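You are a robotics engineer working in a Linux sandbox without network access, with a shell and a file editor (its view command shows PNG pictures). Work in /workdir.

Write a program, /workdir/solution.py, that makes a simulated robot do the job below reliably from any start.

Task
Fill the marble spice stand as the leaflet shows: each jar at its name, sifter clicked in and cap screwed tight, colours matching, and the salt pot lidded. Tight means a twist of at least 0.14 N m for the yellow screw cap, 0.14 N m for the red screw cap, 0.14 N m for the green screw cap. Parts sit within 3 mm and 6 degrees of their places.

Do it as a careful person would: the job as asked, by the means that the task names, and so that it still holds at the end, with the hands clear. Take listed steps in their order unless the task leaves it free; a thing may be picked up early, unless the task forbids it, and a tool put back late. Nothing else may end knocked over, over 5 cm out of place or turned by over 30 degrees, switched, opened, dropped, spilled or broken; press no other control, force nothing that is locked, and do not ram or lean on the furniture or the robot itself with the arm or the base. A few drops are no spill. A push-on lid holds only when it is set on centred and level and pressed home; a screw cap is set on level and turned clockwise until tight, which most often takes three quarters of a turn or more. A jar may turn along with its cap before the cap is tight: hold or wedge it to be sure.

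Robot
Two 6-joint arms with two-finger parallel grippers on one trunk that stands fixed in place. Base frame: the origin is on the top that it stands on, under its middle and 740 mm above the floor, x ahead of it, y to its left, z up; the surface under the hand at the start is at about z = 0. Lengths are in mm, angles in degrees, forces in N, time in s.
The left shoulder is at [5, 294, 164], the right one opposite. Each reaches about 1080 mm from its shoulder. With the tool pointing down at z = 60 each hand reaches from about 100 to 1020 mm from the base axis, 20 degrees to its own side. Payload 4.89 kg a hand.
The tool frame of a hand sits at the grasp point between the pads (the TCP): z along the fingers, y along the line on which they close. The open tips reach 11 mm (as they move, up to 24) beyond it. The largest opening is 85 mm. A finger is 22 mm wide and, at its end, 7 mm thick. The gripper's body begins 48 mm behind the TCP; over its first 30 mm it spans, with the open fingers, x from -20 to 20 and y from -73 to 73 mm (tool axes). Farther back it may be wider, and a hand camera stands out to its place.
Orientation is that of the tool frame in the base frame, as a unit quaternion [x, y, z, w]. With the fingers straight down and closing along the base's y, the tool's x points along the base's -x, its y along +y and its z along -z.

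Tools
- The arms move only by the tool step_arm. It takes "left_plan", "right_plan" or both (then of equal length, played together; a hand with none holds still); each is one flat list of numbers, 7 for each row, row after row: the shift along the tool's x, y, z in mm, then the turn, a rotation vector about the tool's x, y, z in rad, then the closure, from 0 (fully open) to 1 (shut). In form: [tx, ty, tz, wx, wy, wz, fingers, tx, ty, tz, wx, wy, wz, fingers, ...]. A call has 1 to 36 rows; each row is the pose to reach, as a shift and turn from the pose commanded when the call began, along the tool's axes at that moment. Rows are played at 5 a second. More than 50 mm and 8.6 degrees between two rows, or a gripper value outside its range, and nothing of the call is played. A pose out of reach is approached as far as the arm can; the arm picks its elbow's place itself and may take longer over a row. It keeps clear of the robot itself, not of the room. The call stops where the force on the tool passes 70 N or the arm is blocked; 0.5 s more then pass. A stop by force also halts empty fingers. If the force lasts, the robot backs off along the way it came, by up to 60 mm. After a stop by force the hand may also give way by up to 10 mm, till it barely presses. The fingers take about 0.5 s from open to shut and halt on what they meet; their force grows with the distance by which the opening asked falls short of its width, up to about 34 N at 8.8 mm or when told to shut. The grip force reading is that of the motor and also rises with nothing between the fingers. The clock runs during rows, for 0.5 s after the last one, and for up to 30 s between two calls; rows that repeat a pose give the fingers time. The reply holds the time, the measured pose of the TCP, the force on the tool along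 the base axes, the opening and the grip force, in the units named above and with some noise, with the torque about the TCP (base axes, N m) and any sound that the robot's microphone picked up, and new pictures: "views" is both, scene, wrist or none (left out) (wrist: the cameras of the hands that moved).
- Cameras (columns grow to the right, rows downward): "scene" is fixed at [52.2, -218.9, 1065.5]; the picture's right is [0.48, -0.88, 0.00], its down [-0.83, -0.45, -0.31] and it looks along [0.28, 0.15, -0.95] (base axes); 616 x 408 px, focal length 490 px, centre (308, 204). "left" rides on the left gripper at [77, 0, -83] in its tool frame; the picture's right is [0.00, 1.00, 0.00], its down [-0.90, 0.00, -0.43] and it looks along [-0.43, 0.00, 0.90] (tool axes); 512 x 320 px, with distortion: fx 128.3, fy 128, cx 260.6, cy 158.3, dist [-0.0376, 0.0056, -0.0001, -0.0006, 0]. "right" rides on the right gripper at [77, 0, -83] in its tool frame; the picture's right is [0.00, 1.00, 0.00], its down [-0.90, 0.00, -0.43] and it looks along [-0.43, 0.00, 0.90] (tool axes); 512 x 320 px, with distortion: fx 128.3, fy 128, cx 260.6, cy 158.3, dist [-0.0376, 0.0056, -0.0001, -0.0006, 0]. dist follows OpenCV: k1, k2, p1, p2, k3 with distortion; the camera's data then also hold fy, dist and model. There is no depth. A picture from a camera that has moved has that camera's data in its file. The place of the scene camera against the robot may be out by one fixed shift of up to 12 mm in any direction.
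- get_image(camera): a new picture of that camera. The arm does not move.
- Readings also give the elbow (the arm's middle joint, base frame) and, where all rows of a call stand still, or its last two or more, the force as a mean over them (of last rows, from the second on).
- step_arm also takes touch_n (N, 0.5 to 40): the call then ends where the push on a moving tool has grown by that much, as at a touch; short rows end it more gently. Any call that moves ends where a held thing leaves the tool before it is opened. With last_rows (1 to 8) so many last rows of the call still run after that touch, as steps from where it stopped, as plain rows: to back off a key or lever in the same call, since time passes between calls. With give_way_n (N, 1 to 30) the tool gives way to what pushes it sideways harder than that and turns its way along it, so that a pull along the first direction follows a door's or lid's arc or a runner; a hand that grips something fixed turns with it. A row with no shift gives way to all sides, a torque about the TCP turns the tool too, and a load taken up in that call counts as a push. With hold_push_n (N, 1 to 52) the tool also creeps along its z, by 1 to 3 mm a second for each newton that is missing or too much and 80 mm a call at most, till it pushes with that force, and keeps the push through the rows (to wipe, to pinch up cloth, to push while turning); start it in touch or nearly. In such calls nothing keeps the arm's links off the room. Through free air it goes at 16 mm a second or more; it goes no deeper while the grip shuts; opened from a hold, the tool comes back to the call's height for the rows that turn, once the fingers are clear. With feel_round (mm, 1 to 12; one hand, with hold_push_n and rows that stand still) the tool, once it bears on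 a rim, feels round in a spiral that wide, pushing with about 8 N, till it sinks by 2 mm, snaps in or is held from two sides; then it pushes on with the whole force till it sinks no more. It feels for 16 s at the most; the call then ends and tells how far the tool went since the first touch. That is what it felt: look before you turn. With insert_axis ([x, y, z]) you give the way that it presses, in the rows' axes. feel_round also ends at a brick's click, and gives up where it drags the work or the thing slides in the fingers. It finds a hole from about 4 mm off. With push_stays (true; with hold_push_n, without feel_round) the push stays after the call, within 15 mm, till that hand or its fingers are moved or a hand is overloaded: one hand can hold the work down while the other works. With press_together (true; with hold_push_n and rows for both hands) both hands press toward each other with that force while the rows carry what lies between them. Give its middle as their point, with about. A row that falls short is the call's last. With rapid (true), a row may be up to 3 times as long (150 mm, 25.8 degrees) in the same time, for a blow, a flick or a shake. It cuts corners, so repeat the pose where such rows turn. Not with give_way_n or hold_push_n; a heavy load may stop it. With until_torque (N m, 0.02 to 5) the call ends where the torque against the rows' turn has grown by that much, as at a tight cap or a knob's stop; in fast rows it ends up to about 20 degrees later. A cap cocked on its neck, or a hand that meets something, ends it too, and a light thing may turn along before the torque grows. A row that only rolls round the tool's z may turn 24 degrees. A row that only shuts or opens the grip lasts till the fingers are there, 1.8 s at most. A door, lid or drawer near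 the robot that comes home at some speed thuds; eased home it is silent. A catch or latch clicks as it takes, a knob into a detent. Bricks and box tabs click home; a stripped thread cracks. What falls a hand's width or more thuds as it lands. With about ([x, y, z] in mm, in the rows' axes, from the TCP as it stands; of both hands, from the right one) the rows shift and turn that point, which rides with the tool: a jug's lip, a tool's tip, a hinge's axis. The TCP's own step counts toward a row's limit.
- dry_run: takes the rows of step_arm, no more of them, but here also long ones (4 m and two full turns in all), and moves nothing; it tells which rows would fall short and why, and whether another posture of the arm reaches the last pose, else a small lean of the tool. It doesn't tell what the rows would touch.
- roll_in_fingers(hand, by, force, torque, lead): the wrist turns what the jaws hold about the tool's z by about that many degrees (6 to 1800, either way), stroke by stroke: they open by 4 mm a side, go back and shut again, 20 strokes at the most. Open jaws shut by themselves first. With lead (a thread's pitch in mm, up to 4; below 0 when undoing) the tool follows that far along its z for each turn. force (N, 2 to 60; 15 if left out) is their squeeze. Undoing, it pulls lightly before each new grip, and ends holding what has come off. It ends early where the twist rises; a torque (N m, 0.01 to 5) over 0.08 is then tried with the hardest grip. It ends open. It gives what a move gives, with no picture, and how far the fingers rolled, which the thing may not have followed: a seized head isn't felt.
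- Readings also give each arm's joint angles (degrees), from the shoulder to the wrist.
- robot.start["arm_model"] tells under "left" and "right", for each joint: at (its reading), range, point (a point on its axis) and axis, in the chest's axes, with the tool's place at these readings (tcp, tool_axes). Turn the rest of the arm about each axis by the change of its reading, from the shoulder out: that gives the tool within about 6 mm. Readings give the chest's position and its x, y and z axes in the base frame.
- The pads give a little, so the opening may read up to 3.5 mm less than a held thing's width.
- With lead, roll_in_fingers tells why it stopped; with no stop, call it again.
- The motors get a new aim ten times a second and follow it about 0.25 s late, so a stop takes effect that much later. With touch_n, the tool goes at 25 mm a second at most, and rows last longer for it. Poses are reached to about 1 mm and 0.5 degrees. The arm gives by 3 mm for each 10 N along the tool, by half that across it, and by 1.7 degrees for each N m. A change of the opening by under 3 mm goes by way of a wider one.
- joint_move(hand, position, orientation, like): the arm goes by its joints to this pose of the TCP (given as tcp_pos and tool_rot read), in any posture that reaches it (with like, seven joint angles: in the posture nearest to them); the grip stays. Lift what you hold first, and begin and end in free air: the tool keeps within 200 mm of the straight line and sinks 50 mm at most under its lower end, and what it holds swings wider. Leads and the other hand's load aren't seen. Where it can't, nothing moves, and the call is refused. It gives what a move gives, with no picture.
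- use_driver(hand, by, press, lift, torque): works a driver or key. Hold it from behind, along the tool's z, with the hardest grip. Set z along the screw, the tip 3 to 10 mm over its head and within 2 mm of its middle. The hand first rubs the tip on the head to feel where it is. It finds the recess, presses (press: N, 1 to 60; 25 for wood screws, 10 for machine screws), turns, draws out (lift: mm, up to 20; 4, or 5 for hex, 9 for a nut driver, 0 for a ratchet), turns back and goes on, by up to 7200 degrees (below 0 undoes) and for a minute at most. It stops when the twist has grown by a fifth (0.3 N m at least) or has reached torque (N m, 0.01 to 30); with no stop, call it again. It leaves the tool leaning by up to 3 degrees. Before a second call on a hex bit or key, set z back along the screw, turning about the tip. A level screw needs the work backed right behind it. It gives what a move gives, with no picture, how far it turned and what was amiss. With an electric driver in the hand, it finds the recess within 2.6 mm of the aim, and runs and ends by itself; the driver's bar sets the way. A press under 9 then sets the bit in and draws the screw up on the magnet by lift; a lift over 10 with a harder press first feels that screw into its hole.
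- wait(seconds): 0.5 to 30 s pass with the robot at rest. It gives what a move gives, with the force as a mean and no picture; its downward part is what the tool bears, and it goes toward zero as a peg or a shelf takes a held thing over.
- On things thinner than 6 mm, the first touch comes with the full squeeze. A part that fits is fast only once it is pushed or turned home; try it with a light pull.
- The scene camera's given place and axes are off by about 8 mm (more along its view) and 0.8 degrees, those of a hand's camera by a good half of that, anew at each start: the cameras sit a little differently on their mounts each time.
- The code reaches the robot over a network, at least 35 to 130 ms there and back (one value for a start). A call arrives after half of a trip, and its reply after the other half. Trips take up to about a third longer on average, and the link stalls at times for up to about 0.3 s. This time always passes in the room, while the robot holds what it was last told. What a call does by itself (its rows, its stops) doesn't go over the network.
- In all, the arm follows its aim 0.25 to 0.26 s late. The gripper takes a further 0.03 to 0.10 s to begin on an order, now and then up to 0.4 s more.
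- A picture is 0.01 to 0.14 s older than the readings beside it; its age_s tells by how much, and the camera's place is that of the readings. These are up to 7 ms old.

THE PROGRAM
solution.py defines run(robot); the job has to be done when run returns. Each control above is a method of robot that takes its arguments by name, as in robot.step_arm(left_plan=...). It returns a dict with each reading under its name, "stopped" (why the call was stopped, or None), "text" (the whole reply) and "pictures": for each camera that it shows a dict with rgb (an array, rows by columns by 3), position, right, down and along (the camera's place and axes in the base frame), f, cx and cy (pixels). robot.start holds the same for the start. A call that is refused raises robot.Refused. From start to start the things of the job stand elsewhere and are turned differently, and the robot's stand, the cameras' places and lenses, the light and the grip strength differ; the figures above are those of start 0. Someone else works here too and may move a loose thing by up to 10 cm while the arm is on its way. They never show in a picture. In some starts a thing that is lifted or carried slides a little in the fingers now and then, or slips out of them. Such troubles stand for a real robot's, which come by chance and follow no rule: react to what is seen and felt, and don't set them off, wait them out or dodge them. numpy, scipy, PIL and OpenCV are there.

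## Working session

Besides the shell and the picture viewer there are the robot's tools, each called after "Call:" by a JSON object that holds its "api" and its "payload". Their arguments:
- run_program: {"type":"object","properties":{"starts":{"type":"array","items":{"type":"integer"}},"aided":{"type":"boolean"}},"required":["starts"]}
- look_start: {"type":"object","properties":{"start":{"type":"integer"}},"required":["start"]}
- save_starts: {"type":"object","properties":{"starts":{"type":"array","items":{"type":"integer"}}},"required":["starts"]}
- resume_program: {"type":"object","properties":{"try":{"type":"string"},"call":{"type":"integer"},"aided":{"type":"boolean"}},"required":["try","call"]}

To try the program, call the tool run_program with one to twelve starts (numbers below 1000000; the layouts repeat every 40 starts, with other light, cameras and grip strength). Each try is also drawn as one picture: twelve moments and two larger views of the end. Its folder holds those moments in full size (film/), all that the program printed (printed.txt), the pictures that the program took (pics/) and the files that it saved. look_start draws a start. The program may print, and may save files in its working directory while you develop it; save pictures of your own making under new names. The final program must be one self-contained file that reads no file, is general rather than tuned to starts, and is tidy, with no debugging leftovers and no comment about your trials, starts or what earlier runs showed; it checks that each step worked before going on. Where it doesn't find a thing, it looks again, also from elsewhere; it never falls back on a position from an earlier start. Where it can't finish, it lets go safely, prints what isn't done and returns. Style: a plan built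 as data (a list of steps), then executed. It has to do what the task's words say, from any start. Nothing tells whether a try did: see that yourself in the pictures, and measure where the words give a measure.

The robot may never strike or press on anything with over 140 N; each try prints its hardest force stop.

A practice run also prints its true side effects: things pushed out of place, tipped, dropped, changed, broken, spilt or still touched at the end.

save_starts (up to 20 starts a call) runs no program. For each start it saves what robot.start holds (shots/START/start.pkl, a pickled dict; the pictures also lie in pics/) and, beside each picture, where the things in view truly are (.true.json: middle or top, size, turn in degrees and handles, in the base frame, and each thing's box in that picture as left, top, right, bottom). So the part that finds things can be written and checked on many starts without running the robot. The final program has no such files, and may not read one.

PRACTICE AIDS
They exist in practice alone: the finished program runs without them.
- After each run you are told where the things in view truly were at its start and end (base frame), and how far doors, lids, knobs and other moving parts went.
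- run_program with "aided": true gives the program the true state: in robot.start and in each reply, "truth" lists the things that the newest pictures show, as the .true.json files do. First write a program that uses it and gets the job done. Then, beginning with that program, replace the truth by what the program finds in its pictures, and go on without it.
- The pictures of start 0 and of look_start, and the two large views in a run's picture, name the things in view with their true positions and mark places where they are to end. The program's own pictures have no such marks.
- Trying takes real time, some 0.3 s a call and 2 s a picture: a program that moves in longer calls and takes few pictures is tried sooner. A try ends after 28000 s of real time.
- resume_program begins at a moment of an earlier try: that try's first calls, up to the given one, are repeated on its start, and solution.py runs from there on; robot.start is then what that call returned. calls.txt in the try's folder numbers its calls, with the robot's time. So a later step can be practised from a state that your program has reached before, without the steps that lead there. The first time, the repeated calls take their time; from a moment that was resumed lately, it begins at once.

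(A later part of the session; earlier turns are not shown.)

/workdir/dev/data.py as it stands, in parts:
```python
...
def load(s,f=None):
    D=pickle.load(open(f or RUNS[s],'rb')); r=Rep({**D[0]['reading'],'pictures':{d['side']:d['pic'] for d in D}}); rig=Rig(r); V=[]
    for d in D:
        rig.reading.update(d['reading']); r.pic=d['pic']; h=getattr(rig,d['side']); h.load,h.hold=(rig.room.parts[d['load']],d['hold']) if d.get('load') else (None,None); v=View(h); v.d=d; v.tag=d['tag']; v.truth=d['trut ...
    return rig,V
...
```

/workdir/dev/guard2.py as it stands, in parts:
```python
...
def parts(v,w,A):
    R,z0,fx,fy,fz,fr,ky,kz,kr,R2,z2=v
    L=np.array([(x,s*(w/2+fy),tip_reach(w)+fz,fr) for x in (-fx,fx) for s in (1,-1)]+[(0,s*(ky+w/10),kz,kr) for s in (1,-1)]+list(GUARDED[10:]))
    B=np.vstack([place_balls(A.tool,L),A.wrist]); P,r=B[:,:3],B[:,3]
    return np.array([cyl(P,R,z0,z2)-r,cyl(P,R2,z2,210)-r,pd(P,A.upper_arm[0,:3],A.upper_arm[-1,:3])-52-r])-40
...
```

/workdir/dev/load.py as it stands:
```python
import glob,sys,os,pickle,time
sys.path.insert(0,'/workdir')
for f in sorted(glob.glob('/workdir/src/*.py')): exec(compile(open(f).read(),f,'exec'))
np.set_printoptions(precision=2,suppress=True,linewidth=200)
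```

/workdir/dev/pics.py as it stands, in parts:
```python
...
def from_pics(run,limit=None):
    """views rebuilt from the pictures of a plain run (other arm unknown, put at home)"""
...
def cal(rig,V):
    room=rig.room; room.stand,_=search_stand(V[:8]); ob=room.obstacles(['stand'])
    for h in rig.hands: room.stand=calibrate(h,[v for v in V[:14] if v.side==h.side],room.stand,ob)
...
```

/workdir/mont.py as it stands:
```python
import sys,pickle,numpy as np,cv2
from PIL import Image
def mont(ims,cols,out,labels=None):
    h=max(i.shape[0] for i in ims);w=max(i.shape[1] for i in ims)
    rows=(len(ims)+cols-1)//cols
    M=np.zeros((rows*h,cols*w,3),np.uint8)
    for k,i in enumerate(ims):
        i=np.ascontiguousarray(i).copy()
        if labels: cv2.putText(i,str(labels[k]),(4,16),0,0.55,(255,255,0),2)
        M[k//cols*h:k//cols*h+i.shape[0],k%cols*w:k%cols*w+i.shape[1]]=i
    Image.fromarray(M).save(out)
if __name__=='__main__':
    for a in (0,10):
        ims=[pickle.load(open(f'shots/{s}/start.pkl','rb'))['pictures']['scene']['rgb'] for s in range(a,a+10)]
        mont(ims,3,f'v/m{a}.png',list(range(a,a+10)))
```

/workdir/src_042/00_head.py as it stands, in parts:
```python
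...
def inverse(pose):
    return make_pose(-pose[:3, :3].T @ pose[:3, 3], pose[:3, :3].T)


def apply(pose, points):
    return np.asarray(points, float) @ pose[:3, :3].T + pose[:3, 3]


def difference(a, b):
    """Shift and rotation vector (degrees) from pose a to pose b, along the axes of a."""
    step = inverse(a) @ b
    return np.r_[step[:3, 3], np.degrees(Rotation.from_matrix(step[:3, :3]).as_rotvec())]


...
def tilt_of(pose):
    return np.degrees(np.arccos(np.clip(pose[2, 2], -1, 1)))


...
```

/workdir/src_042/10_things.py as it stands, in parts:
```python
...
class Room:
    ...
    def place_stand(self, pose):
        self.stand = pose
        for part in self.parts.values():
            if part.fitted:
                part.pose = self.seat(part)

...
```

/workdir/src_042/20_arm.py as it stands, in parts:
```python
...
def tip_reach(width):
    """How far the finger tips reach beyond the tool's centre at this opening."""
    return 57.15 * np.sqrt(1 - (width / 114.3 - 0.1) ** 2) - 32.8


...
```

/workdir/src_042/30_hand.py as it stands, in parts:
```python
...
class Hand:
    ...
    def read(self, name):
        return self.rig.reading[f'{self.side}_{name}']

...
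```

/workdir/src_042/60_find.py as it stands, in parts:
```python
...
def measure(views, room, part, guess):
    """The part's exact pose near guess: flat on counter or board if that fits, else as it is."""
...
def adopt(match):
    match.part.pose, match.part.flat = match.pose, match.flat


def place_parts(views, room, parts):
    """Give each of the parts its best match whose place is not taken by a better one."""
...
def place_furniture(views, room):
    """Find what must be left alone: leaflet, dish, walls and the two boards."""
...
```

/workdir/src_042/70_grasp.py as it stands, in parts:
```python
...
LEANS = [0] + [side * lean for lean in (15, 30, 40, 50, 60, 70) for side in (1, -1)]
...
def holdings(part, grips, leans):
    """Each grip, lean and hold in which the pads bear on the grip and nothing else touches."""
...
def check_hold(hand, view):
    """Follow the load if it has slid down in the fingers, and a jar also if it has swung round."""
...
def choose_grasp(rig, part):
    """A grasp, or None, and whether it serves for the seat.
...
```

View /workdir/v/a.png

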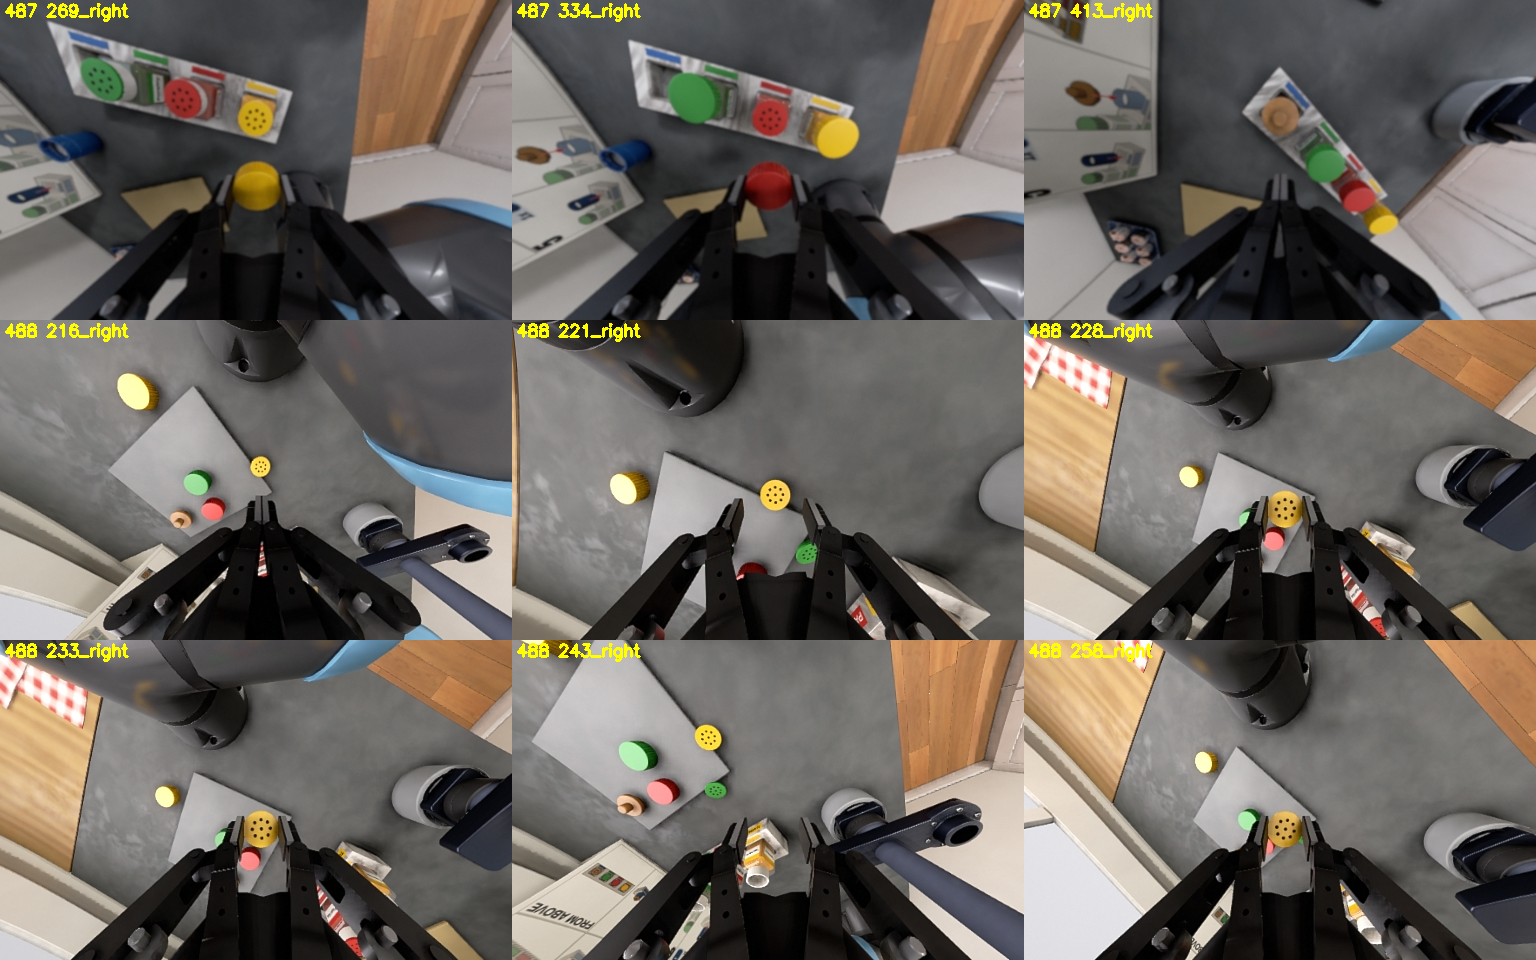

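```bash
cd /workdir && cat src/60_find.py; cat dev/data.py
```

```text
# --------------------------------------------------------------------------------- finding things

Match = namedtuple('Match', 'score part pose flat')
# A vantage puts the camera at a bearing and radius from the thing to be seen, with the hand at a
# height and yaw.  Bearing and yaw count from the direction in which the arm reaches out.
Vantage = namedtuple('Vantage', 'bearing radius height yaw')

CLOSE_BY = [Vantage(90, 100, CRUISE, 0), Vantage(-90, 100, CRUISE, 0), Vantage(180, 80, CRUISE, 0)]
ALL_ROUND = [Vantage(120, 90, CRUISE, -60), Vantage(180, 120, 200, 0), Vantage(240, 90, CRUISE, 60)]
FROM_AFAR = [Vantage(120, 140, 220, -45), Vantage(180, 100, 240, 0), Vantage(240, 140, 220, 45)]
# Place, yaw and pitch of the left tool for a survey of the counter; the right one mirrors them.
# Toward the sides an arm's shoulder sweeps low over the counter, so the middle is seen first.
MIDDLE = [((420, 150, 260), 0, 22), ((390, 170, 250), 0, 0), ((330, 130, 230), -10, -35),
          ((300, 200, 250), -60, -30)]
SIDES = [((420, 290, 260), 0, 22), ((390, 400, 250), 0, 0), ((300, 300, 260), -60, -20)]
OUTSKIRTS = [((470, 480, 230), 20, 10), ((400, 560, 230), 60, 0), ((440, 60, 230), -20, 20),
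             ((200, 150, 230), -80, 0), ((120, 170, 250), -110, 0)]
FAIR_MATCH, GOOD_MATCH, GOOD_SUPPORT, FAINT_LIKENESS, CLEAR_LIKENESS = 0.18, 0.32, 0.55, 0.33, 0.5


def best_of(matches):
    return max(matches, key=lambda match: match.score, default=None)


def measure(views, room, part, guess):
    """The part's exact pose near guess: flat on counter or board if that fits, else as it is."""
    obstacles, shape = room.obstacles([part]), partial(part_edges, part)
    top = Z * part.kind.pieces[-1 if part.kind is not LID else 1].top

    def alike(rival, pose):
        return likeness(views, part_sketch(rival), pose[None])[0]

    def fit(pose, flat, reaches):
        pose = fit_edges(views, shape, pose, (0, 1, 5) if flat else range(6), obstacles, reaches)
        return Match(agreement(views, shape, pose, obstacles) * alike(part, pose), part, pose, flat)

    best = fit(guess, False, (4, 3, 2, 2, 1.5, 1.5))
    place, axes = apply(best.pose, top) * [1, 1, 0], level(best.pose)[:3, :3]
    over_counter = obstacles.gaps(np.r_[place + Z * BOARD_TOP, 0][None])[0] > 0
    if over_counter and tilt_of(best.pose) < 60 and best.pose[2, 3] < BOARD_TOP + 30:
        flat = best_of(fit(make_pose(place + Z * z, axes), True, (4, 3, 2, 1.5))
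                       for z in (0, BOARD_TOP))
        best = best_of([best, fit(flat.pose, False, (2, 2, 1.5, 1.5))])
        if flat.score > 0.9 * best.score or tilt_of(best.pose) < 4:
            best = flat
    rivals = [p for p in room.parts.values() if p.kind is part.kind]
    likest = max(rivals, key=lambda rival: alike(rival, best.pose))
    return best if likest is part else best._replace(score=0.0)


def overturned(views, room, match):
    """A match for the part lying upside down at the same place, scored by its underside."""
    part, obstacles = match.part, room.obstacles([match.part])
    x, y, _ = apply(match.pose, Z * part.height / 2)
    poses = (fit_edges(views, partial(part_edges, part), make_pose(place, turn(X, 180)), (0, 1),
                       obstacles) for place in ((x, y, z + part.height) for z in (0, BOARD_TOP)))
    return best_of(Match(agreement(views, partial(underside_edges, part), pose, obstacles),
                         part, pose, False) for pose in poses)


def candidates(views, room, part, near=None):
    """Matches for the part wherever one of its clues shows."""
    obstacles, sketch, matches = room.obstacles([part]), part_sketch(part), []
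    for clue in clues(part):
        for spot in spots(views, clue, obstacles, near):
            shown = best_views(views, spot, obstacles, 5)
            if len(shown) >= 2:
                pose, score = evolve(shown, sketch, resting_poses(part, clue, spot),
                                     (4, 4, 4, 8, 8, 8), Z * clue.anchor)
                if score > 0.3:
                    matches.append(measure(shown, room, part, pose))
    return matches


def adopt(match):
    match.part.pose, match.part.flat = match.pose, match.flat


def place_parts(views, room, parts):
    """Give each of the parts its best match whose place is not taken by a better one."""
    for part in parts:
        part.pose = None
    matches = [match for part in parts for match in candidates(views, room, part)]
    for match in sorted(matches, key=lambda match: -match.score):
        middle = apply(match.pose, Z * match.part.height / 2)
        if (match.part.pose is None and match.score > FAIR_MATCH
                and room.obstacles().gaps(np.r_[middle, 8][None])[0] > 0):
            adopt(match)


def hands_by_nearness(rig, point):
    return sorted(rig.hands, key=lambda hand: hand.distance_to(point))


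def viewpoints(hands, point, vantage, without):
    """Hands and poses that have point in sight, those nearest to the vantage first."""
    def cost(option):
        rank, swerve, farther, yaw, pitch = option
        return 3 * rank + abs(swerve) / 35 + farther / 50 + abs(yaw) / 60 + abs(pitch) / 25

    room = hands[0].room
    obstacles = room.obstacles([hand.load for hand in hands])
    in_between = room.obstacles([*without, *(hand.load for hand in hands)])
    around = surroundings(point, in_between)
    options = itertools.product(range(len(hands)), (0, 35, -35, 70, -70), (0, 50, 110),
                                (0, 40, -40, 80, -80, 120, -120, 180), (0, 20, -20, 45))
    for rank, swerve, farther, yaw, pitch in sorted(options, key=cost):
        hand = hands[rank]
        ahead = hand.bearing_of(point)
        eye = point + turn(Z, ahead + vantage.bearing + swerve) @ X * (vantage.radius + farther)
        axes = pointing_down(ahead + vantage.yaw + yaw, pitch)
        pose = hand.raised(make_pose((eye - axes @ CAMERA) * [1, 1, 0], axes), vantage.height)
        posture = hand.posture_at(pose)
        if (hand.clear([posture], obstacles, 8)
                and Outlook(hand, pose, posture).sees(around, in_between).mean() > 0.8):
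            yield hand, pose


def look_at(hands, point, vantage, without=()):
    """A view of point from as near to the vantage as one of the hands can get, or None."""
    for hand, pose in itertools.islice(viewpoints(hands, point, vantage, without), 8):
        if hand.reach(pose):
            return View(hand)
    return None


def look_over(hands, point, vantages, without=()):
    views = (look_at(hands, point, vantage, without) for vantage in vantages)
    return [view for view in views if view]


def survey(rig, stations):
    """A view with each hand from each of the stations that it can get to."""
    views = []
    for hand in rig.hands:
        side = -MIRROR[hand.side][1]
        for place, yaw, pitch in stations:
            pose = make_pose(np.array(place) * [1, side, 1], pointing_down(yaw * side, pitch))
            if hand.reach(pose):
                views.append(View(hand))
    return views


def place_furniture(views, room):
    """Find what must be left alone: leaflet, dish, walls and the two boards."""
    room.leaflet = search_level(views, leaflet_sketch(), range(420, 600, 12), range(-220, 260, 15))
    room.dish = search_level(views, dish_sketch(), range(500, 700, 12), range(300, 760, 12))
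    room.back_wall = search_wall(views, 0, range(620, 800, 4), range(-580, -330, 15))
    room.left_wall = search_wall(views, 1, range(540, 900, 5), range(150, 550, 20))
    for side, half in BOARD_HALVES.items():
        ys = -MIRROR[side][1] * np.arange(120, 520, 4)
        room.boards[side] = search_board(views, half, range(200, 460, 4), ys)


def get_bearings(rig):
    """Survey the counter, calibrate both cameras on the stand and find the parts."""
    room = rig.room
    for hand in rig.hands:
        hand.slide(shifted(hand.pose, Z * max(340 - hand.pose[2, 3], 0)))
        hand.slide(shifted(hand.pose, X * min(400 - hand.pose[0, 3], 0)))
    for _ in range(4):
        views = survey(rig, MIDDLE)
        place_furniture(views, room)
        room.stand, _ = search_stand(views)
        obstacles = room.obstacles(['stand'])
        for hand in rig.hands:
            views += look_over([hand], apply(room.stand, Z * STAND_TOP), ALL_ROUND, ['stand'])
            own = [view for view in views if view.side == hand.side]
            room.stand = calibrate(hand, own, room.stand, obstacles)
        agreed = support(views, stand_edges, room.stand, obstacles) or [0]
        if np.percentile(agreed, 15) > GOOD_SUPPORT:
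            place_parts(views, room, [part for part in room.parts.values() if part.kind is JAR])
            views += survey(rig, SIDES)
            place_furniture(views, room)
            place_parts(views, room, room.parts.values())
            return
        for hand in rig.hands:
            hand.mount[:] = 0
    raise Trouble('the stand is not to be found')


def review(views, room, parts):
    """Follow those of the parts that the views show to have been moved."""
    for part in parts:
        shown = best_views(views, part.middle, room.obstacles([part]), 3)
        if len(shown) >= 2 and likeness(shown, part_sketch(part), part.pose[None]) < FAINT_LIKENESS:
            match = best_of(candidates(views, room, part, part.middle))
            if match and match.score > GOOD_MATCH:
                adopt(match)


def inspect(rig, part):
    """Look the part over from close by; tells whether it is now known well enough to be gripped."""
    before = part.middle
    views = look_over(hands_by_nearness(rig, before), before, CLOSE_BY, [part])
    if len(views) < 2:
        return False
    review(views, rig.room, [p for p in rig.room.loose_parts() if p is not part])
    match = best_of([measure(views, rig.room, part, part.pose),
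                     *candidates(views, rig.room, part, before)])
    if part.tried and part.kind.name in UPSIDE_DOWN_GRIPS and match.score > 0:
        other = overturned(views, rig.room, match)
        match = other if other.score > GOOD_SUPPORT else match
    if match.score < GOOD_MATCH:
        return False
    adopt(match)
    agreed = support(views, partial(part_edges, part), part.pose, rig.room.obstacles([part]))
    return np.linalg.norm(part.middle - before) < 30 and min(agreed) > 0.4


def search_around(rig, part):
    if part.pose is not None:
        views = look_over(hands_by_nearness(rig, part.middle), part.middle, FROM_AFAR,
                          ['stand', *rig.room.parts.values()])
        match = best_of(candidates(views, rig.room, part))
        if match and match.score > FAIR_MATCH:
            adopt(match)


def search_everywhere(rig, part):
    """Survey the whole counter; a part that is not on it is next looked for on its seat."""
    views = survey(rig, MIDDLE + SIDES + OUTSKIRTS)
    place_furniture(views, rig.room)
    if not track_stand(views, rig.room, rig.room.stand):
        locate_stand(views, rig.room)
    place_parts(views, rig.room, [p for p in rig.room.parts.values() if not p.fitted])
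    if part.pose is None:
        part.pose = rig.room.seat(part)


def find(rig, part):
    """Make sure of the part's pose, searching ever wider if it is not where it was."""
    for search in (None, search_around, search_everywhere):
        if search:
            search(rig, part)
        if part.pose is not None and any(inspect(rig, part) for _ in range(2)):
            return
    raise Trouble(f'the {part.name} is not to be found')


def track_stand(views, room, guess):
    """Refine the stand's pose; tells whether the views show it about where it is guessed."""
    before = room.stand
    room.place_stand(guess)
    obstacles = room.obstacles(['stand'])
    pose = fit_edges(views, stand_edges, guess, (0, 1, 5), obstacles, (4, 3, 2, 1.5, 1.5))
    seen = all(agreement(views, shape, pose, obstacles) > GOOD_SUPPORT
               for shape in (stand_edges, stand_ends))
    room.place_stand(pose if seen else before)
    return seen


def locate_stand(views, room):
    """Search the views for the stand; tells whether they show it."""
    pose, alike = search_stand(views)
    pose = fit_edges(views, stand_edges, pose, (0, 1, 5), None, (8, 6, 4))
    return alike > CLEAR_LIKENESS and track_stand(views, room, pose)


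def find_stand(hand):
    room = hand.room
    for _ in range(3):
        views = look_over([hand], apply(room.stand, Z * STAND_TOP), FROM_AFAR,
                          ['stand', *room.parts.values()])
        if locate_stand(views, room):
            return
    raise Trouble('the stand is not to be found')


def track_part(view, room, part, pose, without=()):
    """The pose shifted over the counter till it fits the view, and the support for it there."""
    obstacles, shape = room.obstacles([part, *without]), partial(part_edges, part)
    upright = tilt_of(pose) < 1
    pose = fit_edges([view], shape, pose, (0, 1, 5) if upright else (0, 1, 2), obstacles,
                     (4, 3, 2, 1.5))
    return pose, agreement([view], shape, pose, obstacles)


import os
exec(open('/workdir/dev/load.py').read()); exec(open('/workdir/dev/fake.py').read())
from mont import mont
RUNS={int(f.split('start')[1].split('/')[0]):f for f in sorted(glob.glob('/workdir/runs/01[13]_*/data.pkl'))}
class Rep(Fake):
    def get_image(s,camera): return {'pictures':{camera:s.pic}}
def load(s,f=None):
    D=pickle.load(open(f or RUNS[s],'rb')); r=Rep({**D[0]['reading'],'pictures':{d['side']:d['pic'] for d in D}}); rig=Rig(r); V=[]
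    for d in D:
        rig.reading.update(d['reading']); r.pic=d['pic']; h=getattr(rig,d['side']); h.load,h.hold=(rig.room.parts[d['load']],d['hold']) if d.get('load') else (None,None); v=View(h); v.d=d; v.tag=d['tag']; v.truth=d['truth']; V.append(v)
    return rig,V
def tr(v,name): return v.truth.get(NAMES.get(name,name))
def crop(v,p,r=40,z=3,draw=None):
    u=v.pixels(np.array(p,float)); M=np.array([[z,0,z*(r-u[0])],[0,z,z*(r-u[1])]])
    im=cv2.warpAffine(np.clip(v.rgb,0,255).astype(np.uint8),M,(int(2*r*z),int(2*r*z)),flags=cv2.INTER_CUBIC)
    for pts,c in draw or []:
        for q in pts: cv2.circle(im,tuple(int(x*8) for x in M@[*q,1]),8,c,-1,shift=3)
    return im
def loadc(s):
    rig,V=load(s); M=pickle.load(open('/workdir/dev/mounts.pkl','rb'))
    for h in rig.hands: h.mount[:]=M[s,h.side]
    return rig,V
def samp(v,P):
    m=v.pixels(P).astype(np.float32); return cv2.remap(v.rgb,m,None,cv2.INTER_CUBIC)
def tpose(v,n):
    r=Room(); room_from_truth(r,v.truth); return r.parts[n].pose
def setup(s):
    rig,V=loadc(s); W=[v for v in V if v.tag=='survey']; room=rig.room; T=V[-1].truth
    room_from_truth(room,T); room.left_wall=search_wall(W,1,range(540,900,5),range(150,550,20))
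    room.boards={side:make_pose((*T[n]['centre'][:2],0),turn(Z,T[n]['yaw']+90)) for side,n in (('left','beige jar board'),('right','grey cap board'))}
    return rig,V,W
def replay(run,i=None):
    """rig + views of a logged run; room and parts as they were at view i"""
    D=pickle.load(open(f'/workdir/runs/{run}/data.pkl','rb'))
    for d in D: d['pic']['rgb']=cv2.imdecode(d['pic']['rgb'],1)
    if os.environ.get('FX'):
        for d in D: im=d['pic']['rgb'].astype(np.float32); d['pic']['rgb']=np.clip(eval(os.environ['FX']),0,255).astype(np.uint8)
    r=Rep({**D[0]['reading'],'pictures':{d['side']:d['pic'] for d in D}}); rig=Rig(r); V=[]; room=rig.room
    def at(d):
        rig.reading.update(d['reading']); r.st.update(d['reading']); r.pic=d['pic']; h=getattr(rig,d['side'])
        for g in rig.hands: g.width=g.opening=min(g.read('grip_width'),85); g.load=None
        h.load,h.hold=(room.parts[d['load']],d['hold']) if d.get('load') else (None,None); h.grip=d["grip"] and (Grip(*d["grip"]) if len(d["grip"])==5 else Grip(*d["grip"][:3],4*(d["grip"][2]<10),d["grip"][3])); return h
    for d in D:
        h=at(d); v=View(h); v.d=d; v.tag=d['tag']; v.truth=d['truth']; V.append(v)
    for h in rig.hands: h.mount[:]=[d['mount'] for d in D if d['side']==h.side][-1]
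    def goto(i):
        d=D[i]; h=at(d); vars(room).update(d['room']); room.play={k:(v[:3,3] if v.ndim==2 else v) for k,v in room.play.items()}
        for n,(p,f,t) in d['parts'].items(): q=room.parts[n]; q.pose,q.flat,q.fitted=p,f,t
        return h
    rig.goto=goto
    if i is not None: goto(i)
    return rig,V
def show(v,p,pose,r=28,z=5,shape=None,ob=None):
    shape=shape or partial(part_edges,p); e=shape(apply(inverse(pose),v.eye)); P=apply(pose,e.points); P=P[v.sees(P,ob)]
    s=sight(v,shape,pose,2.5,ob); d=[(v.pixels(P),(255,0,255))] if len(P) else []
    if s: d.append((s.pixels,(0,255,255)))
    return crop(v,apply(pose,Z*(p.height/2 if p else 40)),r=r,z=z,draw=d)
```

```bash
cd /workdir && cat > dev/d488.py <<'E'
exec(open('/workdir/dev/pics.py').read())
rig,V=from_pics('042_start488',62); room=rig.room; cal(rig,V)
place_furniture(V[:20],room); place_parts(V[:20],room,room.parts.values())
for n in ('turmeric jar','paprika jar','parsley jar','red sifter'): room.parts[n].fitted=True
room.place_stand(room.stand)
N={v.name[:3]:v for v in V}; p=room.parts['yellow sifter']
m=measure([N['212'],N['214'],N['216']],room,p,p.pose); adopt(m); print(m.score,m.flat,p.middle,tilt_of(p.pose))
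g,d=choose_grasp(rig,p); print('grasp',g.hand.side,g.pose[:3,3],'lean',180-tilt_of(g.hold),'hold',g.hold[:3,3])
h=g.hand
def clear(hold):
    pose=inverse(hold)
    return apply(pose,[(x,s*(w/2+o),tip_reach(w)) for w in np.linspace(36,52,4) for x in(-11,11) for s in(-1,1) for o in(0,7.5)])[:,2].min()
print('clearance',clear(g.hold))
for P in room.parts.values():
    if P.colour in('red','blue','brown'):
        print(P.name,[(gr.width,l,round(apply(inverse(ho),[(x,s*(w/2+o),tip_reach(w)) for w in np.linspace(gr.width,gr.width+16,4) for x in(-11,11) for s in(-1,1) for o in(0,7.5)])[:,2].min(),2)) for gr,l,ho in holdings(P,P.kind.grips,LEANS) if l>=0])
h.load,h.grip,h.hold,h.width=p,g.grip,g.hold,36
v=N['228']; v.width=36
check_hold(h,v); print('after check',difference(g.hold,h.hold))
E
time python3 dev/d488.py; sed -n 1,110p src/40_view.py
```

```text
0.8900782446032744 False [ 154.62 -239.39    9.2 ] 20.569032432409678
grasp right [ 151.78 -236.94   32.42] lean 30.0 hold [-8.25  0.   27.14]
clearance 2.200000000000003
paprika jar [(44, 0, np.float64(41.0)), (44, 15, np.float64(38.63)), (44, 30, np.float64(38.4)), (44, 40, np.float64(38.4)), (44, 50, np.float64(38.4)), (44, 60, np.float64(38.47)), (44, 70, np.float64(39.88)), (36, 0, np.float64(76.0)), (36, 15, np.float64(74.39)), (36, 30, np.float64(73.4)), (36, 40, np.float64(73.4)), (36, 50, np.float64(73.4)), (36, 60, np.float64(73.4)), (36, 70, np.float64(73.4)), (44, 60, np.float64(13.47)), (44, 70, np.float64(14.88))]
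red sifter [(36, 0, np.float64(4.8)), (36, 15, np.float64(3.11)), (36, 30, np.float64(2.2)), (36, 40, np.float64(2.2))]
red cap [(44, 0, np.float64(4.0)), (44, 15, np.float64(2.46)), (44, 30, np.float64(1.57)), (44, 40, np.float64(1.4)), (44, 50, np.float64(1.5)), (44, 60, np.float64(1.94)), (44, 70, np.float64(2.69))]
salt pot [(44, 0, np.float64(31.0)), (44, 15, np.float64(28.56)), (44, 30, np.float64(28.4)), (44, 40, np.float64(28.4)), (44, 50, np.float64(28.4)), (44, 60, np.float64(28.4)), (44, 70, np.float64(28.56))]
salt pot lid [(18, 0, np.float64(16.5)), (18, 15, np.float64(14.93)), (18, 30, np.float64(13.94)), (18, 40, np.float64(13.9)), (18, 50, np.float64(13.9)), (18, 60, np.float64(13.94)), (18, 70, np.float64(14.53))]
after check [0. 0. 0. 0. 0. 0.]
# ---------------------------------------------------------------------------------------- views

CAMERA = np.array([77.0, 0.0, -83.0])
CAMERA_AXES = np.array([[0, -0.903, -0.43], [1, 0, 0], [0, -0.43, 0.903]])

# For each paint: the hues at which it sets in, is full, begins to fade and is gone, and the
# saturations at which it sets in and is full.
PAINTS = {'yellow': ((38, 42, 64, 74), (0.12, 0.3)), 'ochre': ((22, 28, 42, 50), (0.45, 0.62)),
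          'red': ((-24, -12, 14, 20), (0.12, 0.35)), 'green': ((75, 95, 150, 170), (0.08, 0.25)),
          'blue': ((195, 208, 232, 250), (0.1, 0.3)), 'brown': ((6, 15, 31, 36), (0.06, 0.2)),
          'olive': ((43, 53, 95, 115), (0.08, 0.2))}


def ramp(values, low, high):
    return np.clip((values - low) / (high - low), 0, 1)


def grid(xs, ys, z):
    return np.stack(np.meshgrid(xs, ys, [z], indexing='ij'), axis=-1)[:, :, 0].astype(float)


def saturation_of(colours):
    return np.ptp(colours, axis=1) / colours.max(axis=1)


def pick_up(image, pixels):
    """The values of an image at an array of pixels with two leading axes."""
    return cv2.remap(image, pixels.astype(np.float32), None, cv2.INTER_LINEAR)


def hand_solids(width):
    """Fingers, knuckles and palm in the tool's frame, as far as they block the hand's camera."""
    tip, solids = tip_reach(width), [box((-38, -45, -150), (38, 45, -62))]
    for side in (1, -1):
        mirror = np.diag([1.0, side, 1.0, 1.0])
        solids += [box((-11.5, width / 2, tip - 40), (11.5, width / 2 + 8, tip + 0.5), mirror),
                   box((-15, width / 2 + 2, tip - 58), (15, width / 2 + 24, tip - 34), mirror),
                   box((-20, width / 2, -90), (20, 54 + width / 4, tip - 52), mirror),
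                   box((-20, 8 + width / 5, -90), (20, 50, tip - 66), mirror)]
    return solids


class Outlook:
    """Where things show to a hand's camera when the tool is at a given pose."""

    def __init__(self, hand, tool, posture):
        picture = hand.rig.robot.start['pictures'][hand.side]
        self.rows, self.columns = picture['rgb'].shape[:2]
        self.lens = picture['f'], picture['fy'], picture['cx'], picture['cy'], picture['dist']
        self.tool, self.mount = tool, hand.mount
        self.nominal = tool @ make_pose(CAMERA, CAMERA_AXES)
        self.arms = np.vstack([posture.post, posture.housing, posture.forearm,
                               BASES[hand.other.side]])
        self.fingers = [Solid(tool @ s.pose, s.half, False) for s in hand_solids(hand.width)]
        load = hand.load.solids(tool @ hand.hold) if hand.load else []
        self.in_front = Solids(self.fingers + load)

    def camera(self, mount=None):
        return self.nominal @ small_pose(self.mount if mount is None else mount)

    @property
    def eye(self):
        return self.camera()[:3, 3]

    def pixels(self, points, mount=None):
        """Columns and rows at which points show; far outside the picture if they do not."""
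        local = apply(inverse(self.camera(mount)), points)
        depth = np.maximum(local[..., 2], np.hypot(local[..., 0], local[..., 1]) / 3.2 + 1e-6)
        x, y = local[..., 0] / depth, local[..., 1] / depth
        fx, fy, cx, cy, (k1, k2, p1, p2, _) = self.lens
        r2 = x * x + y * y
        scale = 1 + k1 * r2 + k2 * r2 * r2
        return np.stack([fx * (x * scale + 2 * p1 * x * y + p2 * (r2 + 2 * x * x)) + cx,
                         fy * (y * scale + 2 * p2 * x * y + p1 * (r2 + 2 * y * y)) + cy], axis=-1)

    def sees(self, points, obstacles=None):
        """Whether points lie in the picture with nothing that is known in front of them."""
        pixels, eye = self.pixels(points), self.eye
        seen = np.all((pixels > 3) & (pixels < [self.columns - 4, self.rows - 4]), axis=1)
        seen[seen] = ~self.in_front.hide(eye, points[seen])
        rays, balls = points[seen] - eye, self.arms[:, :3] - eye
        along = unit(rays) @ balls.T
        missed = (balls ** 2).sum(axis=1) - along ** 2 > self.arms[:, 3] ** 2
        reach = np.linalg.norm(rays, axis=1, keepdims=True)
        seen[seen] = (missed | (along < 0) | (along > reach)).all(axis=1)
        if obstacles is not None:
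            seen[seen] = ~obstacles.hide(eye, points[seen])
        return seen


class View(Outlook):
    """A new picture from a hand's camera."""

    def __init__(self, hand):
        picture = hand.rig.call('get_image', camera=hand.side)['pictures'][hand.side]
        super().__init__(hand, hand.pose, hand.posture)
        axes = Rotation.from_matrix(np.c_[picture['right'], picture['down'], picture['along']])
        self.nominal[:3, :3] = axes.as_matrix()
        self.arms = np.vstack([self.arms, hand.other.posture.links, hand.other.posture.palm])
        self.side, self.rgb, self.layers = hand.side, np.asarray(picture['rgb'], np.float32), {}
        counter = grid(range(60, 441, 20), range(-480, 481, 20), 0).reshape(-1, 3)
        self.colours = pick_up(self.rgb, self.pixels(counter)[None])[0, self.sees(counter)] + 1
        self.all_colours = hand.counter_colours
        self.all_colours.append(self.colours)

    def of_load(self):
        """The same view, with the load as a thing to look at rather than as a hindrance."""
        view = copy.copy(self)
        view.in_front = Solids(self.fingers)
        vars(view).pop('unblocked', None)
real	0m33.079s
user	0m33.374s
sys	0m0.477s
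```

```bash
cd /workdir && cat > dev/d488b.py <<'E'
exec(open('/workdir/dev/data.py').read())
out=[]
for f in sorted(glob.glob('runs/03[4-9]_*/data.pkl')+glob.glob('runs/041_*/data.pkl')):
    D=pickle.load(open(f,'rb'))
    for i,d in enumerate(D):
        if d.get('load') and not D[i-1].get('load') and ('sifter' in d['load'] or 'cap' in d['load']):
            ho=d['hold']; w0=d['grip'][0]
            c=apply(inverse(ho),[(x,s*(w/2+o),tip_reach(w)) for w in np.linspace(w0,w0+16,4) for x in(-11,11) for s in(-1,1) for o in(0,7.5)])[:,2].min()
            lean=180-tilt_of(ho)
            if lean>8: out.append((round(c,2),f[5:17],i,d['load'],round(lean,1),round(np.degrees(ho[1,2]),2)))
for o in sorted(out)[:25]: print(*o)
print(len(out))
E
time python3 dev/d488b.py
```

```text
-11.77 037_start424 73 yellow sifter 130.0 0.14
-9.99 037_start424 79 yellow sifter 140.1 -0.2
1.06 037_start434 78 yellow cap 14.9 -0.35
1.19 041_start476 78 yellow cap 30.0 -0.14
1.27 041_start481 50 yellow sifter 40.0 0.21
1.29 038_start443 45 green sifter 30.0 0.16
1.4 036_start420 78 yellow cap 40.1 0.19
1.42 041_start463 50 red sifter 29.9 0.31
1.45 038_start436 78 yellow cap 30.0 0.22
1.47 036_start403 45 green sifter 30.0 -0.01
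1.5 036_start421 73 green sifter 30.3 -0.34
1.53 037_start432 45 yellow sifter 29.7 -0.3
1.58 039_start449 45 red sifter 30.0 -0.21
1.64 039_start458 55 red sifter 30.4 0.11
1.7 038_start439 83 yellow cap 14.9 0.43
1.7 041_start478 83 green cap 15.1 -0.02
1.71 034_start341 87 red sifter 30.2 0.36
1.72 036_start414 67 red sifter 30.2 -0.35
1.73 037_start433 49 green sifter 30.3 0.34
1.73 039_start448 78 yellow cap 29.9 0.05
1.75 037_start426 59 red sifter 30.1 -0.27
1.75 038_start445 61 red sifter 30.0 -0.04
1.76 038_start446 55 red sifter 30.3 0.25
1.78 037_start427 45 red sifter 40.0 -0.26
1.79 034_start341 98 green sifter 30.0 -0.16
180
real	0m3.621s
user	0m1.908s
sys	0m1.344s
```

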